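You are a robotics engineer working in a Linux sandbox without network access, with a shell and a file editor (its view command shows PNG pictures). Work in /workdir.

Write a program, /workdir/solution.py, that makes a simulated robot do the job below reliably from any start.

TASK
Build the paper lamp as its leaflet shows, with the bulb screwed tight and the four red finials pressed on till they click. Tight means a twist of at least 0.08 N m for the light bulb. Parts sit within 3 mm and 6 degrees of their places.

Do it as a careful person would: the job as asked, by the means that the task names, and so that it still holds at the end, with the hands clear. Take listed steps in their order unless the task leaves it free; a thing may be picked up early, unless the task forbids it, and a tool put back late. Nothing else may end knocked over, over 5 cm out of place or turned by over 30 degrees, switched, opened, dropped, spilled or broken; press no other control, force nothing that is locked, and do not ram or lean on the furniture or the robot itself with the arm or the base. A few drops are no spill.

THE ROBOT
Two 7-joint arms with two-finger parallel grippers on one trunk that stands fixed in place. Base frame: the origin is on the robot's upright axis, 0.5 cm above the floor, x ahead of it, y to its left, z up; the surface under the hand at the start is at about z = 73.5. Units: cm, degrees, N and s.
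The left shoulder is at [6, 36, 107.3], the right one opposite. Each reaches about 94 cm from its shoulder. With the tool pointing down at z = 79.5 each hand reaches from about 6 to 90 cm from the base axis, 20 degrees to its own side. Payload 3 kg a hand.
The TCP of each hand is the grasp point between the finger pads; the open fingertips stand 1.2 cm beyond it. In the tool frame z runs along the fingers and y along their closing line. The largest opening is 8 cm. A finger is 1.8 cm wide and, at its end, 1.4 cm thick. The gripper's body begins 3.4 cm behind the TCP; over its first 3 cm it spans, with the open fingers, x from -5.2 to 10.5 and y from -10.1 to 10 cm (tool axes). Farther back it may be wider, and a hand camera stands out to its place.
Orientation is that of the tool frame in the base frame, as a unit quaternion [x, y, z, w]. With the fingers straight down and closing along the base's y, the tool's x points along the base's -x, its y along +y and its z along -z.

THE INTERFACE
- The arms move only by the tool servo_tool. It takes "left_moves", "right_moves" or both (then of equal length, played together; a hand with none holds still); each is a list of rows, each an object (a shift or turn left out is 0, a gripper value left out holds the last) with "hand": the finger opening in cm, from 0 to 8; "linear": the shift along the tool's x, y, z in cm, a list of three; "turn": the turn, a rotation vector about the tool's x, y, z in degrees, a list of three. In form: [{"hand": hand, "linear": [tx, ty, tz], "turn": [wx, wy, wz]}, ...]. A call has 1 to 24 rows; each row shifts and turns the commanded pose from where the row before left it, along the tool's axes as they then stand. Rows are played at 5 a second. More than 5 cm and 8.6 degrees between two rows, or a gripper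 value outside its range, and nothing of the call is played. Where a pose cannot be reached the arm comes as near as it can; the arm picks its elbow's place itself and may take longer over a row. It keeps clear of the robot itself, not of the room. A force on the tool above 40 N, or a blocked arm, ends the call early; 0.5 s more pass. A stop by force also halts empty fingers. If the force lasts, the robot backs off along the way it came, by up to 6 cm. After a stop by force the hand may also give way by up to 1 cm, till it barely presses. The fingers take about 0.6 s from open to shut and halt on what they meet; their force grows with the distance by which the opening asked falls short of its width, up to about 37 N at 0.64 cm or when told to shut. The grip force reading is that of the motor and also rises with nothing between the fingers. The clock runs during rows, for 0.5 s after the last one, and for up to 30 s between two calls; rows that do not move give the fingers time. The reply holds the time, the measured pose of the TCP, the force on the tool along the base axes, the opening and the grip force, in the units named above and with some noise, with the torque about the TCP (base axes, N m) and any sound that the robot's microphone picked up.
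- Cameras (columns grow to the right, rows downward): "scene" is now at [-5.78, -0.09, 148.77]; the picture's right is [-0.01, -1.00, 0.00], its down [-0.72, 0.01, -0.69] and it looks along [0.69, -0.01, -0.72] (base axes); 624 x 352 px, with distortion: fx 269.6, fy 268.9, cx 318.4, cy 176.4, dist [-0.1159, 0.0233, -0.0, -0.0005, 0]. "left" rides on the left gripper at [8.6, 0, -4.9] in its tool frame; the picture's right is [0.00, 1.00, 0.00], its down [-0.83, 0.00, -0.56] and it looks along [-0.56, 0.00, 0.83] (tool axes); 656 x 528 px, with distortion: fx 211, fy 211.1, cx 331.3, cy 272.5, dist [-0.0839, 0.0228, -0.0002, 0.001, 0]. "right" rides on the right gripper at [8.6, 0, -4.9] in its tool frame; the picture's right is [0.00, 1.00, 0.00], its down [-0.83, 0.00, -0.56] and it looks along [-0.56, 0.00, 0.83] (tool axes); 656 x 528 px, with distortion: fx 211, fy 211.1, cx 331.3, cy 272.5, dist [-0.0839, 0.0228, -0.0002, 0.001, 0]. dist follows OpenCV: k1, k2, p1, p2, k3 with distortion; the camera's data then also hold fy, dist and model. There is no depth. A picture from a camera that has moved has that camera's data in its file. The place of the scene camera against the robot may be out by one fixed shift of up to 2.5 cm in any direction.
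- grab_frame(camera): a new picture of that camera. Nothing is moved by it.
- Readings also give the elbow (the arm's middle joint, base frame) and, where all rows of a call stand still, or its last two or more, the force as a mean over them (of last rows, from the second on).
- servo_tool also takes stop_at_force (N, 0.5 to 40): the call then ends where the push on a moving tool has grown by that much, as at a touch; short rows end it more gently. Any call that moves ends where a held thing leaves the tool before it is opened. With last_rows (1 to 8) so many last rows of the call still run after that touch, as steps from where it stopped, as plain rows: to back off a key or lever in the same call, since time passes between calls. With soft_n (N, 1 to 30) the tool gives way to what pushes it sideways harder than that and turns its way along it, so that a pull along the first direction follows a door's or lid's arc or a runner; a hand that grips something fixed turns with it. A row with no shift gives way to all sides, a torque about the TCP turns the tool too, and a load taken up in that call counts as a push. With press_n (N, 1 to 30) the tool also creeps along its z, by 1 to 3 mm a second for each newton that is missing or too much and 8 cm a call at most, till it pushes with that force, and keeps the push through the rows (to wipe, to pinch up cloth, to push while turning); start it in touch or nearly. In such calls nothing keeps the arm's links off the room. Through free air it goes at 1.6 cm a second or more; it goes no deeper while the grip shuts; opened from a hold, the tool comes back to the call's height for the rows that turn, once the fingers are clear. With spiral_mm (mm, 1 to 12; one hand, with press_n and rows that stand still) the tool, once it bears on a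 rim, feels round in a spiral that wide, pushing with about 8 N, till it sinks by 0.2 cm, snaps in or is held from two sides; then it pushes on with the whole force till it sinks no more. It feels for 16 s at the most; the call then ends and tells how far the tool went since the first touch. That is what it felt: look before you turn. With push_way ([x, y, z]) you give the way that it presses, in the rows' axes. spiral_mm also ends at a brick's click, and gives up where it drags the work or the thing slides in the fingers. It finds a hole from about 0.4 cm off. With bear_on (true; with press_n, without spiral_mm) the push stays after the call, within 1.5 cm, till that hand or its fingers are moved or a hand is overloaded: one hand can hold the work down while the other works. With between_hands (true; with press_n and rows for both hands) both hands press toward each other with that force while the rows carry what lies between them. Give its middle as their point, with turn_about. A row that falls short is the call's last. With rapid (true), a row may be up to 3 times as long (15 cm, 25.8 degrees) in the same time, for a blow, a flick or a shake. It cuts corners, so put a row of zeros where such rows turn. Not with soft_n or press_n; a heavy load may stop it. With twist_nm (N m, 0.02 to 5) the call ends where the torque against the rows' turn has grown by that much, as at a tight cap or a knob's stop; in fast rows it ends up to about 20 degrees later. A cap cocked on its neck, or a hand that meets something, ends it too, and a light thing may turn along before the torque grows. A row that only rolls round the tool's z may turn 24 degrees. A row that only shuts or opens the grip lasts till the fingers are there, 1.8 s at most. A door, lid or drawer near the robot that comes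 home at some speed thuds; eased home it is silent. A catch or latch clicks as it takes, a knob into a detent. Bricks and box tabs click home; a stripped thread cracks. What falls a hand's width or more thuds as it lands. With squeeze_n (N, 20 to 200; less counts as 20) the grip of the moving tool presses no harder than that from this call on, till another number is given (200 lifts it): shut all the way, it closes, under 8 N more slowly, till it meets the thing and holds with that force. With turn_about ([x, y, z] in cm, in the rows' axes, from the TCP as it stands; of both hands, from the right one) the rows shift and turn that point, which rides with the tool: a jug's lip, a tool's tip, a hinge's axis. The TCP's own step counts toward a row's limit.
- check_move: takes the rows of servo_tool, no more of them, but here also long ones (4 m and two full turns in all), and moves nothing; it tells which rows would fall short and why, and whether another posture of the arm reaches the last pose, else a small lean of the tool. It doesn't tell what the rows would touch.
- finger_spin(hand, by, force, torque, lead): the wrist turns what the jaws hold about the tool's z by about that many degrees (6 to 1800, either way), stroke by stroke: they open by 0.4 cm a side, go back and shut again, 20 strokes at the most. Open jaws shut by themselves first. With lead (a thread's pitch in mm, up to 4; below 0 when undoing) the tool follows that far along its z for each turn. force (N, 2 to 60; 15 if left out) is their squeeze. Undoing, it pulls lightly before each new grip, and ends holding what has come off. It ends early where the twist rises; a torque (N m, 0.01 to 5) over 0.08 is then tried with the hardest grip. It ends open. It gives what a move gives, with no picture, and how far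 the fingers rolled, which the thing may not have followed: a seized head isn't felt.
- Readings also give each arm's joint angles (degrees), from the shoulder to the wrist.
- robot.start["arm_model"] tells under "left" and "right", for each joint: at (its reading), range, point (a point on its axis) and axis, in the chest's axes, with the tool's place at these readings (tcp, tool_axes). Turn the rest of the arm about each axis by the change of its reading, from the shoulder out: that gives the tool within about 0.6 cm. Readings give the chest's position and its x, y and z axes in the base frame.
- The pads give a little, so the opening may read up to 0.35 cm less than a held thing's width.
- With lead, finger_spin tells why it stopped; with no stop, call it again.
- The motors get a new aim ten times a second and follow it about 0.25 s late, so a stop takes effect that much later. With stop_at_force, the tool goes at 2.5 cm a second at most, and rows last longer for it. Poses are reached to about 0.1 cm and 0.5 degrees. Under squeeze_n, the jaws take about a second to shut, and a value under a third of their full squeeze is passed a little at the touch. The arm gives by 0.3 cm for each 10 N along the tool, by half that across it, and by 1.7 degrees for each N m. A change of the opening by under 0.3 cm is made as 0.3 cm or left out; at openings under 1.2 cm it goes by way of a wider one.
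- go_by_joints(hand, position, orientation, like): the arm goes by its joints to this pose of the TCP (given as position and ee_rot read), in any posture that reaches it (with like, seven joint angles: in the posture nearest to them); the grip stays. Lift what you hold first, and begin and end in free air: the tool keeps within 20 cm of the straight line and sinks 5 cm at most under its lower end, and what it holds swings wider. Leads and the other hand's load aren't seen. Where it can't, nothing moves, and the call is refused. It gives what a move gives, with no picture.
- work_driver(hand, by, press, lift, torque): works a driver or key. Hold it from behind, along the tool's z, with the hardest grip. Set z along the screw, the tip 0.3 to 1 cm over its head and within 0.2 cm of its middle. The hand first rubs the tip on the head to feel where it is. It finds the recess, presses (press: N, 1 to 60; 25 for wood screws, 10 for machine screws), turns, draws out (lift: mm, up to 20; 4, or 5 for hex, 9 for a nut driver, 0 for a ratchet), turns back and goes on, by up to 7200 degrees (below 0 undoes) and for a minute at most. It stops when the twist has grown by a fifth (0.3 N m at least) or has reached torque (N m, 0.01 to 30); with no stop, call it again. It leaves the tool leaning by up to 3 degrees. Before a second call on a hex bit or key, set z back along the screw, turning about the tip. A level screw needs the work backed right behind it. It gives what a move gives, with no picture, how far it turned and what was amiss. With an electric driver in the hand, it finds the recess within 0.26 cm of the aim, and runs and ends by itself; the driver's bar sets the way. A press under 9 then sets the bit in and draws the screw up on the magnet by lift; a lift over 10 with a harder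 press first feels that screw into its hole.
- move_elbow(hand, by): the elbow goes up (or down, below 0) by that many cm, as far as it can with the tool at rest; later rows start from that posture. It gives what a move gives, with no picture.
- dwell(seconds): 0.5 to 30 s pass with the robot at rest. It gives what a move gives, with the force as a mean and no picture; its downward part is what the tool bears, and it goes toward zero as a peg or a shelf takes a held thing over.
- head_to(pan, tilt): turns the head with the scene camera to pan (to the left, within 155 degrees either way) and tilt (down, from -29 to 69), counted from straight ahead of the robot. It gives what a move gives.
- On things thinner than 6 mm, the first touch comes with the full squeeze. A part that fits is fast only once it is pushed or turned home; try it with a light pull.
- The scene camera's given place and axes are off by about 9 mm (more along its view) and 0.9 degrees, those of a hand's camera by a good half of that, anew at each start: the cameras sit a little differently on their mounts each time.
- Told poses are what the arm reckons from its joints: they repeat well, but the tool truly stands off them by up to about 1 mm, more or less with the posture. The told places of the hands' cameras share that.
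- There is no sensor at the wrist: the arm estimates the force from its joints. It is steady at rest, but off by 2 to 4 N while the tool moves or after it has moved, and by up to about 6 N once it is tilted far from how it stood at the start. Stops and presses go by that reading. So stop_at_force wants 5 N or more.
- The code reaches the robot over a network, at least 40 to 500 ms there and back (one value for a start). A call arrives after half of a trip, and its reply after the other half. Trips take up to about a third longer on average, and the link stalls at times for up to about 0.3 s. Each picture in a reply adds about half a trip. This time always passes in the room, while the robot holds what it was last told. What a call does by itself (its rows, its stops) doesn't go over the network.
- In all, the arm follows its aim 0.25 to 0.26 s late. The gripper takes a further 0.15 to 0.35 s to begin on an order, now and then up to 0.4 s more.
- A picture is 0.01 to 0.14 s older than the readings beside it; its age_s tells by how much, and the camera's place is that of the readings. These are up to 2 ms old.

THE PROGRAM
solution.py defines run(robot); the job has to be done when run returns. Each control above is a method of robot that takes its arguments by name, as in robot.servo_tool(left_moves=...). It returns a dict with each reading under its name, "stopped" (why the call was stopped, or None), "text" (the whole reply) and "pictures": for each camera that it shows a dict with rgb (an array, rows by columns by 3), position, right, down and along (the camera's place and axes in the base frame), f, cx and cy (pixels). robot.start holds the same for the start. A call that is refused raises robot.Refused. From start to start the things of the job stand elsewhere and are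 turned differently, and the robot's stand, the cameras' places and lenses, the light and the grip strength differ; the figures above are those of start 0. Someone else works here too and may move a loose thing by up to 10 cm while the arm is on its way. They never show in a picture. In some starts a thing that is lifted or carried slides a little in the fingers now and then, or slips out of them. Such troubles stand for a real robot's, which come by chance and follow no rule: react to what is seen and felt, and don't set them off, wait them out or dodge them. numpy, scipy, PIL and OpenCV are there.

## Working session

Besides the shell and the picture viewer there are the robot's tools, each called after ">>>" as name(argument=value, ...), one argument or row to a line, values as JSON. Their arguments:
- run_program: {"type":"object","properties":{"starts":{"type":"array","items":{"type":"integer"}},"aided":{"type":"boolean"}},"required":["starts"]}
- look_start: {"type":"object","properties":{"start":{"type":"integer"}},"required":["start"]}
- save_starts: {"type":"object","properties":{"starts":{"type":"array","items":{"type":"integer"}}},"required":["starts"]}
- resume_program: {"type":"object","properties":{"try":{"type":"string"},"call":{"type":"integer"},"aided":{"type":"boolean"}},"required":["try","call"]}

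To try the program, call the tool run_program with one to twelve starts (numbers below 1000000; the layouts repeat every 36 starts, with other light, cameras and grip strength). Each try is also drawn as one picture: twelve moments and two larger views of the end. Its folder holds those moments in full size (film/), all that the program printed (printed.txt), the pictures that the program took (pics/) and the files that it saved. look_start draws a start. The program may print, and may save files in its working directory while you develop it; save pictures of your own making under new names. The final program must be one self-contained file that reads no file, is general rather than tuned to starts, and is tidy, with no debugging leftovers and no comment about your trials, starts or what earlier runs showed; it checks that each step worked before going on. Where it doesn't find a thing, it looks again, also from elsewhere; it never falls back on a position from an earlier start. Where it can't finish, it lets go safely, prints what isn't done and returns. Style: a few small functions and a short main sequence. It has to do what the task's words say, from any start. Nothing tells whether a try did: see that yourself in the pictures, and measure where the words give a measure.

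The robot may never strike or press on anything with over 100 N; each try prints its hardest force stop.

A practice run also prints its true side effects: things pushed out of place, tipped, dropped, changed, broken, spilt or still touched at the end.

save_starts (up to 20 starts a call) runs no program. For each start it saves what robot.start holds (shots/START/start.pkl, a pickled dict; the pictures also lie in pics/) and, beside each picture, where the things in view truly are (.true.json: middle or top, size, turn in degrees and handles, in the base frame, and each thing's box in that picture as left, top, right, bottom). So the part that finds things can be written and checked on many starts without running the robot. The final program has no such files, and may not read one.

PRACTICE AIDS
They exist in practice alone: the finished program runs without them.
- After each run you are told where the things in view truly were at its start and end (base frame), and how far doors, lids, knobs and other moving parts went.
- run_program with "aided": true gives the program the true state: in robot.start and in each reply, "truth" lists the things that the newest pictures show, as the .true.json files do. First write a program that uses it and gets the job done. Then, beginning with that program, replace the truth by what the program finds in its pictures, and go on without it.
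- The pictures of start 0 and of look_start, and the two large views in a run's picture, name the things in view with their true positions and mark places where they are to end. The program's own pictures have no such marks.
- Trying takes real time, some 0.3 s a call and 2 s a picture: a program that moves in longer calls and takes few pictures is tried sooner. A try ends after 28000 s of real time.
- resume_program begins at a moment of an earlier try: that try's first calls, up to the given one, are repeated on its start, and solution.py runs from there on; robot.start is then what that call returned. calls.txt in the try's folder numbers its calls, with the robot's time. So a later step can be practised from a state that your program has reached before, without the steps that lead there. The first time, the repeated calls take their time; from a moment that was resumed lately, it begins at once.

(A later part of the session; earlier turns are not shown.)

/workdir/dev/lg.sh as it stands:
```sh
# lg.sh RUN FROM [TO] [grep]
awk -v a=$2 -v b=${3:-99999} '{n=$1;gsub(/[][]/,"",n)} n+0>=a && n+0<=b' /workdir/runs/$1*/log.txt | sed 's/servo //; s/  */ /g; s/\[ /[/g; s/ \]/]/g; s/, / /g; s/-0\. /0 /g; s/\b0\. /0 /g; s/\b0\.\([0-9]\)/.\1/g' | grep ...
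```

View /workdir/start0/pics/000_scene.png

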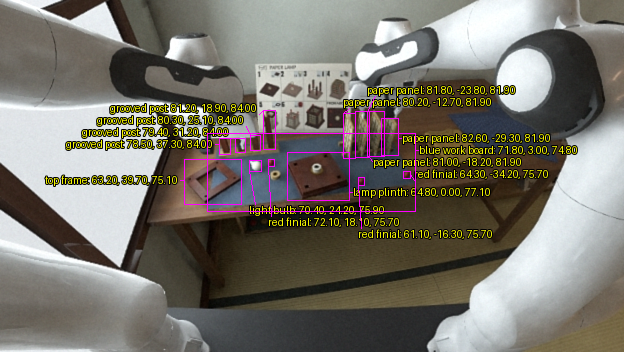

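>>> run_program(
  starts=[14,15,0,4,10,16],
  aided=true,
)

```text
start 14: the program ran to its end; ended at 1346 s after 653 calls; force stops 0; side effects: none; picture: runs/028_start14/film.png
truly, at the start (base frame, cm): lamp plinth middle [69.5, 9.6, 77.0], turned -74.0 degrees; grooved post middle [71.3, 42.2, 83.9], turned -81.0 degrees; grooved post middle [72.3, 36.1, 83.9], turned 9.0 degrees; grooved post middle [73.3, 29.9, 83.9], turned 9.0 degrees; grooved post middle [74.3, 23.8, 83.9], turned -81.0 degrees; paper panel middle [74.0, -7.8, 81.8], turned -171.0 degrees; paper panel middle [74.9, -13.4, 81.8], turned -171.0 degrees; paper panel middle [75.8, -18.9, 81.8], turned -171.0 degrees; paper panel middle [76.7, -24.4, 81.8], turned -171.0 degrees; top frame middle [51.1, 36.8, 75.1], turned 135.0 degrees; light bulb middle [57.3, -11.7, 75.9], turned -73.0 degrees; red finial middle [80.0, -3.8, 75.6], turned -93.0 degrees; red finial middle [52.7, 17.1, 75.6], turned -100.0 degrees; red finial middle [64.7, -20.0, 75.6], turned 74.0 degrees; red finial middle [77.1, -25.6, 75.6], turned 0.0 degrees; blue work board middle [65.3, 7.7, 74.7], turned -81.0 degrees
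truly, at the end (base frame, cm): lamp plinth middle [69.5, 9.6, 77.0], turned -74.0 degrees; grooved post middle [61.9, 13.9, 85.6], turned -74.0 degrees; grooved post middle [65.2, 2.0, 85.6], turned 15.0 degrees; grooved post middle [73.8, 17.2, 85.6], turned -164.0 degrees; grooved post middle [77.1, 5.3, 85.6], turned 105.0 degrees; paper panel middle [75.5, 11.2, 85.1], turned 105.0 degrees; paper panel middle [71.2, 3.7, 85.1], turned -164.0 degrees; paper panel middle [67.8, 15.5, 85.1], turned -165.0 degrees; paper panel middle [63.6, 7.9, 85.1], turned -75.0 degrees; top frame middle [69.5, 9.6, 93.4], turned -75.0 degrees; red finial middle [77.1, 5.3, 95.3], turned -146.0 degrees; red finial middle [73.8, 17.2, 95.3], turned 115.0 degrees; red finial middle [65.2, 2.0, 95.3], turned 110.0 degrees; red finial middle [61.9, 13.9, 95.3], turned 36.0 degrees; folded yellow t-shirt middle [76.5, -53.1, 76.5], turned -79.0 degrees; folded yellow t-shirt middle [76.7, -52.7, 74.5], turned -82.0 degrees
bulb@140r38/40 post@191l10/10 post@240l0/0 post@268l0/0 post@295l0/0 pane@322l20/20 pane@350r10/10 pane@379r20/20 pane@405r10/10 fram@451l10/10 fini@484r20/20 fini@524l0/0 fini@564r0/0 fini@604r5/5 The lamp is built.
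END calls 653 clock 1346 cpu 103

start 15: the program ran to its end; ended at 905 s after 499 calls; force stops 0; side effects: none; picture: runs/028_start15/film.png
truly, at the start (base frame, cm): lamp plinth middle [69.1, -0.8, 78.2], turned -89.0 degrees; grooved post middle [76.0, 32.3, 85.1], turned -89.0 degrees; grooved post middle [76.1, 26.1, 85.1], turned 1.0 degrees; grooved post middle [76.2, 19.9, 85.1], turned 1.0 degrees; grooved post middle [76.3, 13.7, 85.1], turned -89.0 degrees; paper panel middle [71.4, -17.5, 83.0], turned -179.0 degrees; paper panel middle [71.5, -23.1, 83.0], turned -179.0 degrees; paper panel middle [71.6, -28.7, 83.0], turned -179.0 degrees; paper panel middle [71.7, -34.3, 83.0], turned -179.0 degrees; top frame middle [60.1, 31.0, 76.3], turned -174.0 degrees; light bulb middle [51.2, -3.1, 77.0], turned -124.0 degrees; red finial middle [49.6, -12.3, 76.8], turned -78.0 degrees; red finial middle [60.9, -26.3, 76.8], turned -141.0 degrees; red finial middle [58.3, -11.6, 76.8], turned -142.0 degrees; red finial middle [61.9, -30.9, 76.8], turned -18.0 degrees; blue work board middle [65.1, -0.9, 75.9], turned -89.0 degrees
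truly, at the end (base frame, cm): lamp plinth middle [69.0, -0.8, 78.2], turned -89.0 degrees; grooved post middle [62.7, 5.3, 86.8], turned -89.0 degrees; grooved post middle [63.0, -7.1, 86.8], turned 1.0 degrees; grooved post middle [75.1, 5.6, 86.8], turned -178.0 degrees; grooved post middle [75.4, -6.8, 86.8], turned 91.0 degrees; paper panel middle [75.2, -0.6, 86.3], turned -89.0 degrees; paper panel middle [69.2, -6.9, 86.3], turned 1.0 degrees; paper panel middle [68.9, 5.4, 86.3], turned -179.0 degrees; paper panel middle [62.9, -0.9, 86.3], turned -89.0 degrees; top frame middle [69.0, -0.8, 94.6], turned -89.0 degrees; red finial middle [75.1, 5.6, 96.5], turned -78.0 degrees; red finial middle [63.0, -7.1, 96.5], turned -111.0 degrees; red finial middle [75.4, -6.8, 96.5], turned 158.0 degrees; red finial middle [62.7, 5.3, 96.5], turned -77.0 degrees; folded yellow t-shirt middle [67.9, -63.9, 77.7], turned -87.0 degrees; folded yellow t-shirt middle [68.2, -63.5, 75.7], turned -90.0 degrees
bulb@49r37/40 post@92l10/10 post@122l0/0 post@151l0/0 post@177l0/0 pane@203r20/20 pane@233r2/0 pane@261r10/10 pane@290r2/0 fram@317l0/0 fini@347r15/15 fini@385l5/5 fini@422r0/0 fini@459r0/0 The lamp is built.
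END calls 499 clock 905 cpu 94

start 0: the program ran to its end; ended at 842 s after 381 calls; force stops 0; side effects: none; picture: runs/028_start0/film.png
truly, at the start (base frame, cm): lamp plinth middle [64.8, 0.0, 77.1], turned -159.0 degrees; grooved post middle [78.5, 37.3, 84.0], turned -82.0 degrees; grooved post middle [79.4, 31.2, 84.0], turned 8.0 degrees; grooved post middle [80.3, 25.1, 84.0], turned 8.0 degrees; grooved post middle [81.2, 18.9, 84.0], turned -82.0 degrees; paper panel middle [80.2, -12.7, 81.9], turned -172.0 degrees; paper panel middle [81.0, -18.2, 81.9], turned -172.0 degrees; paper panel middle [81.8, -23.8, 81.9], turned -172.0 degrees; paper panel middle [82.6, -29.3, 81.9], turned -172.0 degrees; top frame middle [63.2, 39.7, 75.1], turned -44.0 degrees; light bulb middle [70.4, 24.2, 75.9], turned 82.0 degrees; red finial middle [72.1, 18.1, 75.7], turned 120.0 degrees; red finial middle [61.1, -16.3, 75.7], turned -156.0 degrees; red finial middle [64.3, -34.2, 75.7], turned 90.0 degrees; red finial middle [87.3, -12.9, 75.7], turned -81.0 degrees; blue work board middle [71.8, 3.0, 74.8], turned -82.0 degrees
truly, at the end (base frame, cm): lamp plinth middle [64.8, 0.0, 77.1], turned -159.0 degrees; grooved post middle [56.8, 3.6, 85.7], turned -69.0 degrees; grooved post middle [61.2, -8.0, 85.7], turned 22.0 degrees; grooved post middle [68.4, 8.1, 85.7], turned -159.0 degrees; grooved post middle [72.8, -3.6, 85.7], turned 111.0 degrees; paper panel middle [70.6, 2.3, 85.2], turned -68.0 degrees; paper panel middle [67.1, -5.8, 85.2], turned -159.0 degrees; paper panel middle [62.6, 5.8, 85.2], turned -159.0 degrees; paper panel middle [82.5, -29.1, 81.9], turned -172.0 degrees; top frame middle [63.2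, 39.7, 75.1], turned -44.0 degrees; light bulb middle [64.8, 0.0, 81.4], turned 69.0 degrees; red finial middle [72.1, 18.1, 75.7], turned 120.0 degrees; red finial middle [61.1, -16.3, 75.7], turned -156.0 degrees; red finial middle [64.3, -34.2, 75.7], turned 90.0 degrees; red finial middle [68.8, -24.3, 75.7], turned -163.0 degrees; folded yellow t-shirt middle [81.8, -58.1, 76.6], turned -81.0 degrees
bulb@52l18/60 post@93l0/0 post@121l0/0 post@151l0/0 post@177l0/0 pane@203r10/10 pane@231r10/10 pane@257r10/10 fini@283r25/25* Trying again: the right hand was stopped on its way.
fini@288r25/25* Trying again: the right hand was stopped on its way.
fini@292r25/25* Trying again: the right hand was stopped on its way.
pane@307r10/10 Trying again: the fingers met something by the panel.
pane@315r11/10* Trying again: the fingers met something by the panel.
pane@324r20/20* Trying again: the fingers met something by the panel.
pane@331r0/0 Trying again: the fingers met something by the panel.
Trying again: no hand can bring a panel to its seat.
Trying again: no hand can bring a panel to its seat.
Trying again: no hand can bring a panel to its seat.
Stopping: no hand can bring a panel to its seat. Not done: panel, frame, finial.
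END calls 381 clock 842 cpu 118

start 4: the program ran to its end; ended at 1141 s after 554 calls; force stops 0; side effects: none; picture: runs/028_start4/film.png
truly, at the start (base frame, cm): lamp plinth middle [61.1, 9.8, 78.2], turned -76.0 degrees; grooved post middle [60.5, 43.6, 85.1], turned -76.0 degrees; grooved post middle [62.0, 37.6, 85.1], turned 14.0 degrees; grooved post middle [63.4, 31.5, 85.1], turned 14.0 degrees; grooved post middle [64.9, 25.5, 85.1], turned -76.0 degrees; paper panel middle [67.0, -6.0, 83.0], turned -166.0 degrees; paper panel middle [68.3, -11.5, 83.0], turned -166.0 degrees; paper panel middle [69.7, -16.9, 83.0], turned -166.0 degrees; paper panel middle [71.0, -22.4, 83.0], turned -166.0 degrees; top frame middle [47.3, 41.8, 76.2], turned -175.0 degrees; light bulb middle [42.5, 0.0, 76.8], turned -171.0 degrees; red finial middle [56.4, -2.7, 76.8], turned -101.0 degrees; red finial middle [47.9, -19.3, 76.8], turned -84.0 degrees; red finial middle [48.9, 2.0, 76.8], turned -169.0 degrees; red finial middle [58.3, -11.2, 76.8], turned 78.0 degrees; blue work board middle [57.2, 8.8, 75.9], turned -76.0 degrees
truly, at the end (base frame, cm): lamp plinth middle [61.1, 9.7, 78.2], turned -77.0 degrees; grooved post middle [53.6, 14.2, 86.8], turned -77.0 degrees; grooved post middle [56.5, 2.2, 86.8], turned 13.0 degrees; grooved post middle [65.6, 17.1, 86.8], turned -166.0 degrees; paper panel middle [67.1, 11.1, 86.3], turned 104.0 degrees; paper panel middle [62.5, 3.7, 86.3], turned 13.0 degrees; paper panel middle [59.7, 15.7, 86.3], turned -167.0 degrees; paper panel middle [55.0, 8.3, 86.3], turned -77.0 degrees; top frame middle [61.1, 9.6, 94.5], turned 104.0 degrees; red finial middle [68.5, 5.1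, 96.5], turned 169.0 degrees; red finial middle [53.6, 14.2, 96.5], turned 67.0 degrees; red finial middle [65.6, 17.1, 96.6], turned 38.0 degrees; red finial middle [56.5, 2.2, 96.5], turned 108.0 degrees; folded yellow t-shirt middle [73.0, -51.0, 77.7], turned -75.0 degrees; folded yellow t-shirt middle [73.2, -50.6, 75.6], turned -78.0 degrees
bulb@48r28/40 post@110l0/0 post@143l0/0 post@171l0/0 post@198l0/0 pane@225l10/10 pane@252r2/0 pane@286r10/10 pane@315r2/0 fram@361l0/0 fini@392r25/25 fini@435l5/5 fini@475r0/0 fini@513r5/5 The lamp is built.
END calls 554 clock 1141 cpu 101

start 10: the program ran to its end; ended at 1018 s after 549 calls; force stops 0; side effects: none; picture: runs/028_start10/film.png
truly, at the start (base frame, cm): lamp plinth middle [65.4, 1.9, 78.5], turned -94.0 degrees; grooved post middle [75.1, 34.4, 85.4], turned -94.0 degrees; grooved post middle [74.7, 28.2, 85.4], turned -4.0 degrees; grooved post middle [74.3, 22.0, 85.4], turned -4.0 degrees; grooved post middle [73.9, 15.8, 85.4], turned -94.0 degrees; paper panel middle [66.3, -14.9, 83.3], turned 176.0 degrees; paper panel middle [65.9, -20.5, 83.3], turned 176.0 degrees; paper panel middle [65.6, -26.1, 83.3], turned 176.0 degrees; paper panel middle [65.2, -31.7, 83.3], turned 176.0 degrees; top frame middle [54.2, 33.3, 76.5], turned 12.0 degrees; light bulb middle [49.6, -6.4, 77.3], turned 163.0 degrees; red finial middle [46.6, 7.1, 77.1], turned 32.0 degrees; red finial middle [60.2, -8.2, 77.1], turned 90.0 degrees; red finial middle [54.3, -28.8, 77.1], turned -25.0 degrees; red finial middle [49.5, -37.0, 76.2], turned 101.0 degrees; blue work board middle [61.5, 2.2, 76.2], turned -94.0 degrees
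truly, at the end (base frame, cm): lamp plinth middle [65.4, 1.9, 78.5], turned -94.0 degrees; grooved post middle [58.8, -3.8, 87.1], turned -4.0 degrees; grooved post middle [59.6, 8.6, 87.1], turned -94.0 degrees; grooved post middle [71.2, -4.7, 87.1], turned 86.0 degrees; grooved post middle [72.0, 7.7, 87.1], turned 176.0 degrees; paper panel middle [71.6, 1.5, 86.6], turned -94.0 degrees; paper panel middle [65.8, 8.1, 86.6], turned 176.0 degrees; paper panel middle [65.0, -4.2, 86.6], turned -4.0 degrees; paper panel middle [59.2, 2.4, 86.6], turned -94.0 degrees; top frame middle [65.3, 1.9, 94.8], turned 86.0 degrees; red finial middle [72.0, 7.7, 96.8], turned 33.0 degrees; red finial middle [71.2, -4.7, 96.8], turned 1.0 degrees; red finial middle [59.6, 8.6, 96.8], turned 125.0 degrees; red finial middle [58.8, -3.8, 96.8], turned 131.0 degrees; folded yellow t-shirt middle [58.4, -59.6, 78.0], turned -93.0 degrees; folded yellow t-shirt middle [58.7, -59.2, 75.9], turned -95.0 degrees
fini@49l5/5* bulb@74l3/4* bulb@104l46/30 post@143l0/0 post@170l10/10 post@200l0/0 post@228l0/0 pane@255r10/10 pane@283r10/10 pane@310r2/0 pane@338r2/0 fram@366l0/0 fini@396l0/0 fini@435r0/0 fini@474r5/5 fini@510r5/5 The lamp is built.
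END calls 549 clock 1018 cpu 129

start 16: the program ran to its end; ended at 924 s after 574 calls; force stops 0; side effects: an panel is still touched; picture: runs/028_start16/film.png
truly, at the start (base frame, cm): lamp plinth middle [62.8, -12.5, 77.4], turned -102.0 degrees; grooved post middle [77.2, 18.1, 84.3], turned -102.0 degrees; grooved post middle [75.8, 12.1, 84.3], turned -12.0 degrees; grooved post middle [74.5, 6.0, 84.3], turned -12.0 degrees; grooved post middle [73.2, 0.0, 84.3], turned -102.0 degrees; paper panel middle [61.2, -29.3, 82.2], turned 168.0 degrees; paper panel middle [60.0, -34.8, 82.2], turned 168.0 degrees; paper panel middle [58.8, -40.2, 82.2], turned 168.0 degrees; paper panel middle [57.6, -45.7, 82.2], turned 168.0 degrees; top frame middle [53.7, 17.1, 75.5], turned 179.0 degrees; light bulb middle [47.3, -10.8, 76.3], turned -77.0 degrees; red finial middle [72.0, -17.7, 76.0], turned -6.0 degrees; red finial middle [38.0, -31.7, 76.0], turned -44.0 degrees; red finial middle [42.6, -42.9, 76.0], turned -79.0 degrees; red finial middle [45.1, -18.2, 76.0], turned -159.0 degrees; blue work board middle [58.9, -11.6, 75.1], turned -102.0 degrees
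truly, at the end (base frame, cm): lamp plinth middle [63.4, -9.2, 77.4], turned -102.0 degrees; grooved post middle [56.0, -14.0, 86.0], turned -12.0 degrees; grooved post middle [68.1, -16.6, 86.0], turned 77.0 degrees; grooved post middle [58.7, -1.9, 86.0], turned -102.0 degrees; grooved post middle [70.8, -4.5, 86.0], turned 168.0 degrees; paper panel middle [62.0, -25.2, 82.2], turned 168.0 degrees; paper panel middle [53.1, -26.8, 80.4], turned -92.0 degrees; paper panel middle [56.8, -6.2, 103.9], turned 110.0 degrees; paper panel middle [58.6, -41.7, 82.2], turned 168.0 degrees; top frame middle [54.0, 20.4, 75.5], turned 179.0 degrees; light bulb middle [63.4, -9.2, 81.7], turned 5.0 degrees; red finial middle [48.7, 7.9, 76.0], turned 78.0 degrees; red finial middle [38.7, -28.6, 76.0], turned -44.0 degrees; red finial middle [43.4, -39.7, 76.0], turned -79.0 degrees; red finial middle [45.8, -15.0, 76.0], turned -159.0 degrees; blue work board middle [59.5, -8.3, 75.1], turned -102.0 degrees
fini@50r0/0* bulb@84r37/40 Trying again: the bulb is not where it was.
bulb@92r37/40 post@130r10/10 post@158l20/20 post@190l0/0 post@216l0/0 pane@243r10/10 Trying again: the panel is not in the right hand.
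pane@260r2/0 Trying again: the panel is not in the right hand.
Trying again: the right hand was stopped on its way.
pane@437r2/0 Trying again: the board is not where it was.

EXC KeyError('board') ['install:1175', 'advance:1150', 'search:911', 'locate:899']
END calls 574 clock 924 cpu 97
```

```bash
cd /workdir && sh dev/lg.sh 028_start0 276 324
```

```text
[276] r t588 12 5 [62.63 5.73 106.28] F [.3 -.6 .7] w .59 j3 -16.2 gap15.58
[277] r t593 24 8 [62.59 5.67 96.8] F [-.4 -.7 1.5] w .59 j3 -16.7 gap14.43
[278] r t597 13 8 [62.55 5.71 92.1] F [1.3 .3 1.4] w .59 j3 -15.5 gap4.95
[279] r t599 7 6 [62.56 5.73 91.87] F [1.3 .0 2.1] w .59 j3 -15.4 row 7 (right): F as was aske gap0.25
[280] fit#121 panel held 1 .70 [0 0 0 0 0 -0.]
[281] r t601 1 [62.57 5.73 91.87] F [1.5 -.1 1.8] w 1.69 j3 -15.4 
[282] r t603 3 [62.16 5.56 94.76] F [.5 -.1 1.0] w 1.69 j3 -15.8 
[283] fit#122 panel 1 .69 [0 0 .01 .14 0 -.13]
[283] ===== fini@283r25/25* [12.99 -18. .02] -> [-6.42 -15.61 0.] grasp [-.4 0 2.2 0 -25. 0.]
[284] r t618 1 [62.16 5.56 94.76] F [.6 -.2 .9] w 3.2 j3 -15.8 
[285] r t621 12 [76.8 -9.43 101.77] F [-1.1 .3 .5] w 3.2 j3 -19.5 
[286] r t623 7 [85.68 -13.2 84.99] F [-.1 -.8 .3] w 3.2 j3 -17.0 
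[287] fit#123 finial 1 .77 [-.04 .03 0 0 0 0.]
[288] r t625 3 [86.26 -12.78 83.07] F [-.4 -1.2 -.7] w 3.2 j3 -16.0 row 3 (right): the arm was b {'the right forearm leant on something up to 39 N': '' 'hardest press of 
[288] TROUBLE the right hand was stopped on its way ['transfer' 'transfer' 'pick' 'reach' 'follow']
[288] ===== fini@288r25/25* [12.95 -17.96 .02] -> [-6.55 -18.37 0.] grasp [-.4 0 2.2 0 -25. 0.]
[289] r t641 1 [86.32 -12.83 83.05] F [-.6 -.6 -.7] w 3.2 j3 -16.0 {'the right forearm leant on something up to 9 N': '' 'hardest press of base trunk or arm so far': '35 
[290] r t642 3 [85.74 -13.1 84.76] F [1.0 -.2 .6] w 3.2 j3 -16.6 {'the right forearm leant on something up to 9 N': '' 'hardest press of base trunk or arm so far': '35 N'
[291] fit#124 finial 1 .78 [-.01 -.02 0 0 0 0.]
[292] r t644 3 [85.81 -12.97 82.71] F [.7 -.3 1.5] w 3.2 j3 -15.9 row 3 (right): the arm was b {'the right forearm leant on something up to 26 N': '' 'hardest press of ba
[292] TROUBLE the right hand was stopped on its way ['transfer' 'transfer' 'pick' 'reach' 'follow']
[292] ===== fini@292r25/25* [12.94 -17.99 .02] -> [-5.26 -26.17 0.] grasp [-.4 0 2.2 180. 25. 0.]
[293] r t662 1 [85.81 -12.97 82.71] F [.7 -.3 1.4] w 3.2 j3 -15.8 {'the right forearm leant on something up to 7 N': '' 'hardest press of base trunk or arm so far': '35 N
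[294] r t665 10 [85.0 -13.5 88.95] F [1.5 .0 .8] w 3.2 j3 -6.5 {'the right forearm leant on something up to 7 N': '' 'hardest press of base trunk or arm so far': '35 N' '
[295] r t668 9 [82.96 -13.02 88.57] F [.8 -.1 .6] w 3.2 j3 3.6 {'hardest press of base trunk or arm so far': '35 N' 'stops so far': 2} 
[296] r t671 12 [85.72 -13.18 84.99] F [.2 .3 1.0] w 3.2 j3 12.3 {'hardest press of base trunk or arm so far': '35 N' 'stops so far': 2} 
[297] go_by r t672 0 [85.71 -13.06 85.05] F [.2 -1.0 -.2] w 3.2 j3 4.2 {'hardest press of base trunk or arm so far': '35 N' 'stops so far': 2} 
[298] fit#125 finial 1 .81 [0 -.01 0 0 0 0.]
[299] r t674 3 [85.71 -13.29 79.24] F [.0 .1 .9] w 3.2 j3 3.4 {'hardest press of base trunk or arm so far': '35 N' 'stops so far': 2} 
[300] fit#126 finial 1 .66 [.03 -.01 0 0 0 0.]
[301] r t677 9 7 [86.99 -13.08 76.68] F [-.9 .5 1.2] w 3.2 j3 3.9 {'hardest press of base trunk or arm so far': '35 N' 'stops so far': 2} 
[302] r t678 1 [87.0 -13.08 76.69] F [-1.0 .5 1.3] w 2.02 j3 3.8 {'hardest press of base trunk or arm so far': '35 N' 'stops so far': 2} 
[303] r t680 3 [86.96 -13.01 81.88] F [.0 -.9 -.2] w 2.02 j3 4.7 {'hardest press of base trunk or arm so far': '35 N' 'stops so far': 2} 
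[304] fit#127 finial held 1 .67 [.01 .01 .01 0 .14 -.03]
[305] r t684 8 [81.52 -13.22 89.32] F [.0 -.4 .4] w 2.02 j3 .4 {'hardest press of base trunk or arm so far': '35 N' 'stops so far': 2} 
[306] r t686 8 [67.22 -18.75 82.7] F [.1 -.5 .9] w 2.02 j3 -11.2 {'hardest press of base trunk or arm so far': '35 N' 'stops so far': 2} 
[307] r t689 7 [68.49 -23.42 78.62] F [1.4 .9 -.8] w 2.02 j3 -24.7 row 7 (right): the arm was b {'the right forearm leant on something up to 33 N': '' 'hardest press of b
[307] TROUBLE the right hand was stopped on its way ['transfer' 'insert' 'travel' 'go' 'follow']
[307] ===== pane@307r10/10 [5.99 -33.31 .01] -> [-13.44 -3.4 3.21] grasp [0 0 14.1 0 -10. 0.]
[308] r t693 1 [68.5 -23.41 78.63] F [1.4 .9 -.6] w 2.03 j3 -24.7 {'hardest press of base trunk or arm so far': '35 N' 'stops so far': 3} 
[309] r t696 10 [73.49 -22.54 90.71] F [.6 .2 .2] w 2.03 j3 -26.1 {'hardest press of base trunk or arm so far': '35 N' 'stops so far': 3} 
[310] r t698 9 [82.17 -29.77 92.87] F [1.4 -.1 .4] w 2.03 j3 -27.4 {'hardest press of base trunk or arm so far': '35 N' 'stops so far': 3} 
[311] fit#128 panel 1 .79 [-.02 .02 0 .26 0 .75]
[312] r t700 2 [82.3 -30.01 91.83] F [2.7 -.5 8.1] w 2.07 j3 -26.4 {'hardest press of base trunk or arm so far': '35 N' 'stops so far': 3} 
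[313] fit#129 panel 1 .73 [-.07 .03 -.01 -.04 0 .93]
[314] r t702 11 7 [82.28 -30.15 91.54] F [1.5 -.8 .3] w 2.09 j3 -25.4 row 4 (right): F as was aske {'hardest press of base trunk or arm so far': '35 N' 'stops so far': 3}
[315] r t704 3 [81.87 -30.43 95.7] F [.8 .0 .5] w 2.09 j3 -26.4 {'hardest press of base trunk or arm so far': '35 N' 'stops so far': 3} 
[315] TROUBLE the fingers met something by the panel ['advance' 'transfer' 'transfer' 'pick' 'reach']
[315] ===== pane@315r11/10* [5.9 -33.26 -0.] -> [6. -22.1 0.] grasp [-4.4 0 14.8 180. 10. 0.]
[316] r t707 1 [81.87 -30.41 95.68] F [.9 .0 .4] w 2.09 j3 -26.4 {'hardest press of base trunk or arm so far': '35 N' 'stops so far': 3} 
[317] r t709 9 [80.58 -30.53 94.87] F [.5 -.1 .3] w 2.09 j3 -17.8 {'hardest press of base trunk or arm so far': '35 N' 'stops so far': 3} 
[318] r t712 9 [79.15 -30.71 93.82] F [.6 -.4 1.4] w 2.09 j3 -5.4 {'hardest press of base trunk or arm so far': '35 N' 'stops so far': 3} 
[319] r t714 9 [77.78 -30.83 92.91] F [-.1 .7 .8] w 2.09 j3 5.7 {'hardest press of base trunk or arm so far': '35 N' 'stops so far': 3} 
[320] fit#130 panel 1 .86 [-.05 -.02 0 -.12 0 -3.57]
[321] r t716 2 [77.57 -29.74 92.08] F [.9 .1 1.4] w 2.09 j3 1.6 {'hardest press of base trunk or arm so far': '35 N' 'stops so far': 3} 
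[322] fit#131 panel 1 .83 [-.04 0 .01 -.03 0 -.12]
[323] r t718 10 7 [77.67 -29.75 91.66] F [1.0 -.1 .8] w 2.07 j3 1.8 row 5 (right): F as was aske {'hardest press of base trunk or arm so far': '35 N' 'stops so far': 3} 
[324] r t720 3 [77.1 -29.83 95.36] F [.6 -.9 .0] w 2.07 j3 2.3 {'hardest press of base trunk or arm so far': '35 N' 'stops so far': 3} 
[324] TROUBLE the fingers met something by the panel ['advance' 'transfer' 'transfer' 'pick' 'reach']
[324] ===== pane@324r20/20* [5.82 -33.28 .01] -> [6. -16.5 0.] grasp [4.4 0 14.8 180. 20. 0.]
```

```bash
cd /workdir && sh dev/lg.sh 028_start16 238 290 | grep -v "fit#.* panel [2-9] "
```

```text
[238] l t463 3 8 [55.47 -17.16 92.72] F [.4 .5 1.8] w 2.41 j3 -3.0 gap0.94
[239] l t465 7 6 [55.46 -17.19 92.42] F [.5 -1.7 6.4] w 2.41 j3 -3.0 gap0.30
[240] fit#109 post held 1 .62 [.01 -.01 .01 .01 .19 -.12]
[241] l t466 1 [55.47 -17.17 92.09] F [.5 -1.6 2.8] w 3.51 j3 -3.0 
[242] l t468 3 [55.42 -17.15 97.77] F [-.6 -1.8 2.2] w 3.51 j3 -2.9 
[243] fit#110 post 1 .69 [-.03 -.01 -.01 .34 0 0.]
[243] ===== pane@243r10/10 [6.02 -16.52 -.06] -> [10.34 .14 3.3] grasp [0 0 14.1 0 -10. 0.]
[244] r t471 1 [47.69 -52.18 106.88] F [.9 .6 .1] w 1.71 j3 -2.4 
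[245] l t473 8 [60.69 6.34 102.34] F [-.2 .6 .7] w 3.51 j3 -13.7 
[246] l t475 7 [65.92 29.79 106.91] F [-.4 -1.9 2.1] w 3.51 j3 -29.9 
[247] r t478 10 [54.06 -40.8 99.38] F [.2 .7 .1] w 1.71 j3 1.7 
[248] r t480 9 [60.46 -29.62 92.0] F [1.7 .5 .0] w 1.71 j3 7.3 
[249] fit#111 panel 1 .68 [.1 .08 -.01 -.44 0 -.09]
[250] r t482 2 [60.62 -29.54 91.7] F [1.7 1.1 1.2] w 1.71 j3 7.3 
[251] fit#112 panel 1 .73 [.13 .04 -.01 .15 0 .12]
[252] r t484 9 7 [61.22 -29.53 88.9] F [.0 1.0 .5] w 1.71 j3 6.5 
[253] r t485 1 [61.22 -29.52 88.9] F [.3 .7 .5] w .61 j3 6.5 
[254] r t486 2 [61.2 -29.54 92.18] F [1.4 1.6 .8] w .0 j3 7.2 row 2 (right): the held thin 
[255] r t487 1 [61.2 -29.53 92.18] F [1.3 1.6 1.0] w 1.71 j3 7.2 
[255] TROUBLE the panel is not in the right hand ['follow' 'move' 'play' 'call' 'check_load']
[256] r t489 4 [57.35 -28.13 95.08] F [.6 -.3 -.7] w 1.71 j3 8.9 
[258] r t491 7 [59.29 -28.59 94.99] F [-.1 1.0 .2] w 1.71 j3 6.2 
[259] r t493 6 [61.27 -29.06 94.97] F [.0 .1 .8] w 1.71 j3 2.8 
[260] ===== pane@260r2/0 [6.03 -22.12 -.06] -> [10.34 .14 3.3] grasp [0 0 14.1 0 0 0.]
[261] r t496 1 [61.26 -29.06 94.97] F [.1 .1 .7] w 1.71 j3 2.8 
[262] r t498 7 [60.56 -31.83 93.49] F [1.4 -.4 .9] w 1.71 j3 4.7 
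[263] r t500 7 [59.67 -35.14 91.86] F [.3 .4 .7] w 1.71 j3 7.3 
[264] fit#118 panel 1 .83 [.16 .07 -.01 0 0 -.16]
[265] r t501 2 [59.88 -35.07 91.64] F [.3 .1 1.4] w 1.71 j3 7.2 
[266] fit#119 panel 1 .84 [.03 .06 -.01 .13 0 .2]
[267] r t504 10 7 [59.96 -34.98 88.84] F [1.1 1.2 .8] w 1.71 j3 7.0 
[268] r t505 1 [59.96 -34.98 88.85] F [1.0 1.1 .8] w .61 j3 7.0 
[269] r t506 2 [59.96 -34.99 91.43] F [.5 .7 .0] w .61 j3 7.1 
[270] fit#120 panel held 1 .81 [0 .04 .05 .25 -.1 -.04]
[271] r t509 12 [59.29 -24.45 102.14] F [.9 -1.6 2.7] w .61 j3 15.1 
[272] r t512 10 [68.88 -13.83 110.62] F [.6 -.4 -.6] w .61 j3 19.6 
[273] go_by r t514 0 [68.91 -13.73 110.65] F [.6 -.8 .9] w .61 j3 -3.8 
[274] r t515 5 [66.0 -13.13 110.26] F [.1 .8 .7] w .61 j3 -3.0 
[276] r t517 5 [71.81 -14.43 110.3] F [-.1 .0 -.2] w .61 j3 -3.5 
[278] r t519 5 [68.95 -13.73 110.63] F [.7 -.9 -.3] w .61 j3 -3.0 
[279] fit#121 panel held 4 .26 [.02 0 -.03 -.09 -.07 -.07]
[279] fit#122 panel held 3 .25 [.57 -.09 -1.14 .71 .83 .12]
[279] fit#123 plinth 4 .53 [.05 -.08 -.05 .05 0 0.]
[279] fit#124 plinth 4 .53 [-.01 .01 -.01 .07 0 0.]
[280] r t521 3 [68.97 -13.75 108.08] F [.3 1.3 4.5] w .61 j3 -2.8 
[281] r t524 13 5 [68.93 -13.61 107.02] F [1.0 2.9 5.9] w .61 j3 -2.7 gap15.86
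[282] r t525 2 [68.95 -13.97 107.85] F [1.5 2.1 3.2] w .61 j3 -2.7 
[283] r t527 5 [66.02 -13.3 110.16] F [.2 .9 .8] w .61 j3 -1.9 
[285] r t528 5 [71.86 -14.43 110.19] F [1.4 .3 .1] w .61 j3 -2.4 
[287] r t530 5 [68.91 -13.83 110.57] F [1.0 .6 -.5] w .61 j3 -1.8 
[288] fit#125 panel held 3 .28 [0 -.05 -.17 -.31 .94 1.15]
[288] fit#126 panel held 3 .27 [.51 -.1 -1.28 .72 1.4 .61]
[288] fit#127 plinth 3 .52 [-.02 0 0 -.15 0 0.]
[288] fit#128 plinth 3 .46 [-.02 .04 -.01 .06 0 0.]
[289] r t532 3 [68.88 -13.59 108.17] F [1.4 1.9 6.0] w .61 j3 -1.7 
[290] r t534 16 5 [68.89 -13.67 107.69] F [.9 1.3 .1] w .61 j3 -1.6 row 8 (right): F as was aske gap15.97
```

```bash
cd /workdir && python3 dev/ev.py 028; sh dev/lg.sh 028_start16 290 445 "gap|TROUBLE|heard|=====|leant" | cut -c1-130
```

```text
0: [73]#61pli.20 [75]  gap1.43 [76]  gap0.29 [115]  gap2.02 [116]  gap0.95 [117]  gap0.33 [145]  gap1.98 [146]  gap0.92 [171]  gap2.02 [172]  gap0.98 [173]  gap0.33 [197]  gap2.03 [198]  gap0.98 [199]  gap0.30 [224]  gap15.62 [225]  gap14.56 [226]  gap5.04 [227]  gap0.27 [250]  gap15.60 [251]  gap14.47 [252]  gap4.97 [276]  gap15.58 [277]  gap14.43 [278]  gap4.95 [288]row 3 (right): the arm was b { [292]row 3 (right): the arm was b { [307]row 7 (right): the arm was b { [346]#137pan.16 [352]#142pan.06 [358]#147pan.15 [360]#151finH.36(0.0,0)
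4: [92]  gap1.42 [93]  gap0.34 bulb@48r28/40x3 [137]  gap2.03 [138]  gap0.93 [139]  gap0.29 [165]  gap2.01 [166]  gap0.89 [192]  gap1.99 [193]  gap0.91 [219]  gap2.04 [220]  gap0.96 [245]  gap15.57 [246]  gap14.44 [247]  gap4.92 [279]  gap15.57 [280]  gap14.47 [281]  gap5.12 [282]  gap0.43 [308]  gap15.58 [309]  gap14.46 [310]  gap4.95 [354]  gap15.61 [355]  gap14.50 [356]  gap5.17 [357]  gap0.48 pane@315r2/0x3 [386]  gap3.11 [387]  gap2.00 [388]  gap0.29 [419]  gap1.44 [420]  gap0.46 [421]  gap0.37 snap15 [459]  gap1.56 [460]  gap0.49 snap15 [498]  gap1.50 [499]  gap0.44 [500]  gap0.26 snap15 [535]  gap1.56 [536]  gap0.43 [537]  gap0.34 snap15
10: [68]  gap2.17 [69]  gap1.15 [98]  gap2.14 [99]  gap1.09 [125]  gap1.46 [126]  gap0.25 [164]  gap2.00 [165]  gap0.88 [194]  gap2.01 [195]  gap0.93 [196]  gap0.31 [222]  gap2.04 [223]  gap0.95 [224]  gap0.30 [249]  gap1.96 [250]  gap0.91 [251]  gap0.25 [276]  gap15.63 [277]  gap14.46 [278]  gap4.96 [303]  gap15.59 [304]  gap14.45 [305]  gap4.93 [331]  gap15.58 [332]  gap14.50 [333]  gap5.13 [334]  gap0.40 [359]  gap15.60 [360]  gap14.51 [361]  gap5.12 [362]  gap0.47 [390]  gap3.07 [391]  gap1.99 [392]  gap0.31 [417]  gap1.47 [418]  gap0.41 [419]  gap0.29 snap25 [458]  gap1.53 [459]  gap0.41 [460]  gap0.32 snap15 [494]  gap1.47 [495]  gap0.39 [496]  gap0.31 snap15 [530]  gap1.47 [531]  gap0.38 snap15
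14: [173]  gap1.36 [174]  gap0.30 bulb@140r38/40x2 [234]  gap1.96 [235]  gap0.86 [236]  gap0.31 post@191l10/10x3 [262]  gap2.06 [263]  gap0.95 [289]  gap2.00 [290]  gap0.90 [316]  gap1.98 [317]  gap0.94 [343]  gap15.62 [344]  gap14.42 [345]  gap5.05 [346]  gap0.34 [372]  gap15.56 [373]  gap14.49 [374]  gap4.95 [398]  gap15.57 [399]  gap14.50 [400]  gap4.95 [444]  gap15.60 [445]  gap14.55 [446]  gap4.97 pane@405r10/10x3 [478]  gap3.11 [479]  gap2.02 [480]  gap0.30 [509]  gap1.50 [510]  gap0.31 [511]  gap0.24 snap15 [548]  gap1.47 [549]  gap0.36 [550]  gap0.30 snap15 [588]  gap1.53 [589]  gap0.46 [590]  gap0.36 snap15 [633]  gap1.51 [634]  gap0.43 [635]  gap0.34 snap15 fini@604r5/5x2
15: [74]  gap1.40 [75]  gap0.32 [116]  gap2.02 [117]  gap0.95 [145]  gap1.99 [146]  gap0.91 [147]  gap0.31 [171]  gap2.00 [172]  gap0.85 [173]  gap0.31 [197]  gap2.02 [198]  gap0.90 [226]  gap15.57 [227]  gap14.52 [228]  gap5.08 [229]  gap0.41 [254]  gap15.64 [255]  gap14.53 [256]  gap5.17 [283]  gap15.61 [284]  gap14.51 [285]  gap5.02 [286]  gap0.26 [310]  gap15.61 [311]  gap14.52 [312]  gap5.16 [341]  gap3.09 [342]  gap1.97 [370]  gap1.53 [371]  gap0.37 [372]  gap0.29 snap15 [407]  gap1.45 [408]  gap0.36 [409]  gap0.28 snap15 [444]  gap1.57 [445]  gap0.43 [446]  gap0.36 snap15 [479]  gap1.47 [480]  gap0.39 [481]  gap0.28 snap15
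16: [78]  gap2.22 [79]  gap1.15 [87]#62bul.14 [92]#65bul.21 [152]  gap1.97 [153]  gap0.87 [154]  gap0.24 [184]  gap1.94 [185]  gap0.90 [186]  gap0.39 [210]  gap2.06 [211]  gap0.97 [212]  gap0.35 [237]  gap2.00 [238]  gap0.94 [239]  gap0.30 [254]row 2 (right): the held thin   [260]#113pan.34 [279]#121panH.26(0.0,0) [281]  gap15.86 [288]#125panH.28(0.2,1) [297]#129panH.24(0.3,1) [299]  gap15.67 [307]#133panH.23(0.3,1) [309]  gap15.60 [317]#137panH.22(0.2,1) [319]  gap15.60 [327]#141panH.24(0.2,1) [329]  gap15.58 [337]#145panH.25(0.2,1) [339]  gap15.64 [347]#149panH.29(0.1,1) [349]  gap15.62 [357]#153panH.28(0.1,1) [359]  gap15.55 [367]#157panH.28(0.2,1) [369]  gap15.62 [377]#161panH.27(0.3,1) [379]  gap15.62 [387]#165panH.27(0.2,1) [389]  gap15.59 [392]#169panH.24(0.1,0) [401]#171pan.14 [406]#175pan.18 [410]#179pan.16 [414]#183pan.17 [418]#188pan.15 [423]#193pan.27 [427]#198pan.22 [433]#203pan.27 [437]#208pan.25 pane@260r2/0x12 [457]  gap16.06 [465]#219panH.26(0.4,2) [474]#223panH.33(0.4,0) [483]#226panH.27(0.2,1) [492]#230panH.26(0.1,1) [501]#234panH.26(0.3,1) [510]#238panH.37(0.1,1) [519]#241panH.39(0.1,0) [528]#244panH.37(0.0,0) [537]#247panH.38(0.0,0) [546]#250panH.38(0.0,0) [555]#253panH.37(0.2,1) [567]#257panH.37(0.3,2) pane@437r2/0x12
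[290] r t534 16 5 [68.89 -13.67 107.69] F [.9 1.3 .1] w .61 j3 -1.6 row 8 (right): F as was aske gap15.97
[299] r t546 13 5 [68.97 -14.03 106.77] F [2.0 -.6 -.1] w .61 j3 -.7 gap15.67
[300] r t548 24 8 [69.02 -14.01 105.72] F [.9 .2 1.4] w .61 j3 -.7 row 6 (right): F as was aske gap14.58
[309] r t559 13 5 [69.06 -13.65 106.73] F [1.2 1.0 -.1] w .61 j3 .4 gap15.60
[310] r t561 24 8 [69.1 -13.72 105.89] F [.8 -.4 1.7] w .61 j3 .4 row 5 (right): F as was aske gap14.52
[319] r t572 12 5 [68.7 -13.77 106.68] F [1.5 .3 -.1] w .61 j3 1.4 gap15.60
[320] r t573 24 8 [68.72 -13.8 106.36] F [1.5 .8 .3] w .61 j3 1.4 row 4 (right): F as was aske gap14.48
[329] r t585 12 5 [69.14 -13.99 106.67] F [-.3 -.3 .7] w .61 j3 2.4 gap15.58
[330] r t586 24 8 [69.17 -14.02 105.58] F [1.5 -.4 -1.2] w .61 j3 2.4 row 5 (right): F as was aske gap14.47
[339] r t598 13 5 [68.83 -13.57 106.79] F [.5 .4 1.1] w .61 j3 3.4 gap15.64
[340] r t599 24 8 [68.8 -13.56 106.67] F [.4 .0 -.2] w .61 j3 3.5 row 3 (right): F as was aske gap14.59
[349] r t610 13 5 [68.76 -14.13 106.73] F [1.3 .8 1.1] w .61 j3 4.1 gap15.62
[350] r t612 24 8 [68.83 -14.16 106.42] F [1.6 -.4 1.3] w .61 j3 4.1 row 4 (right): F as was aske gap14.53
[359] r t623 12 5 [69.21 -13.7 106.79] F [.5 .0 3.3] w .61 j3 4.8 gap15.55
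[360] r t625 24 8 [69.23 -13.71 106.69] F [2.6 -.2 1.7] w .61 j3 4.9 row 3 (right): F as was aske gap14.61
[369] r t636 13 5 [68.61 -13.73 106.78] F [1.2 .4 3.9] w .61 j3 5.6 gap15.62
[370] r t637 24 8 [68.56 -13.71 106.61] F [1.2 .3 2.0] w .61 j3 5.6 row 4 (right): F as was aske gap14.59
[379] r t649 13 5 [69.11 -14.14 106.76] F [1.8 .3 1.0] w .61 j3 6.2 gap15.62
[380] r t650 24 8 [69.15 -14.18 105.94] F [1.3 .2 .1] w .61 j3 6.2 row 5 (right): F as was aske gap14.57
[389] r t662 12 5 [69.04 -13.48 106.65] F [1.8 .5 1.8] w .61 j3 6.9 gap15.59
[390] r t663 24 8 [69.11 -13.57 106.26] F [1.3 .1 1.1] w .61 j3 6.8 row 4 (right): F as was aske gap14.46
[395] TROUBLE the panel is not in the right hand ['follow' 'move' 'play' 'call' 'check_load']
[396] TROUBLE the right hand was stopped on its way ['search' 'overlook' 'travel' 'go' 'follow']
[437] ===== pane@437r2/0 [6.02 -27.75 -.08] -> [10.38 .01 3.2] grasp [0 0 14.1 0 0 0.]
```

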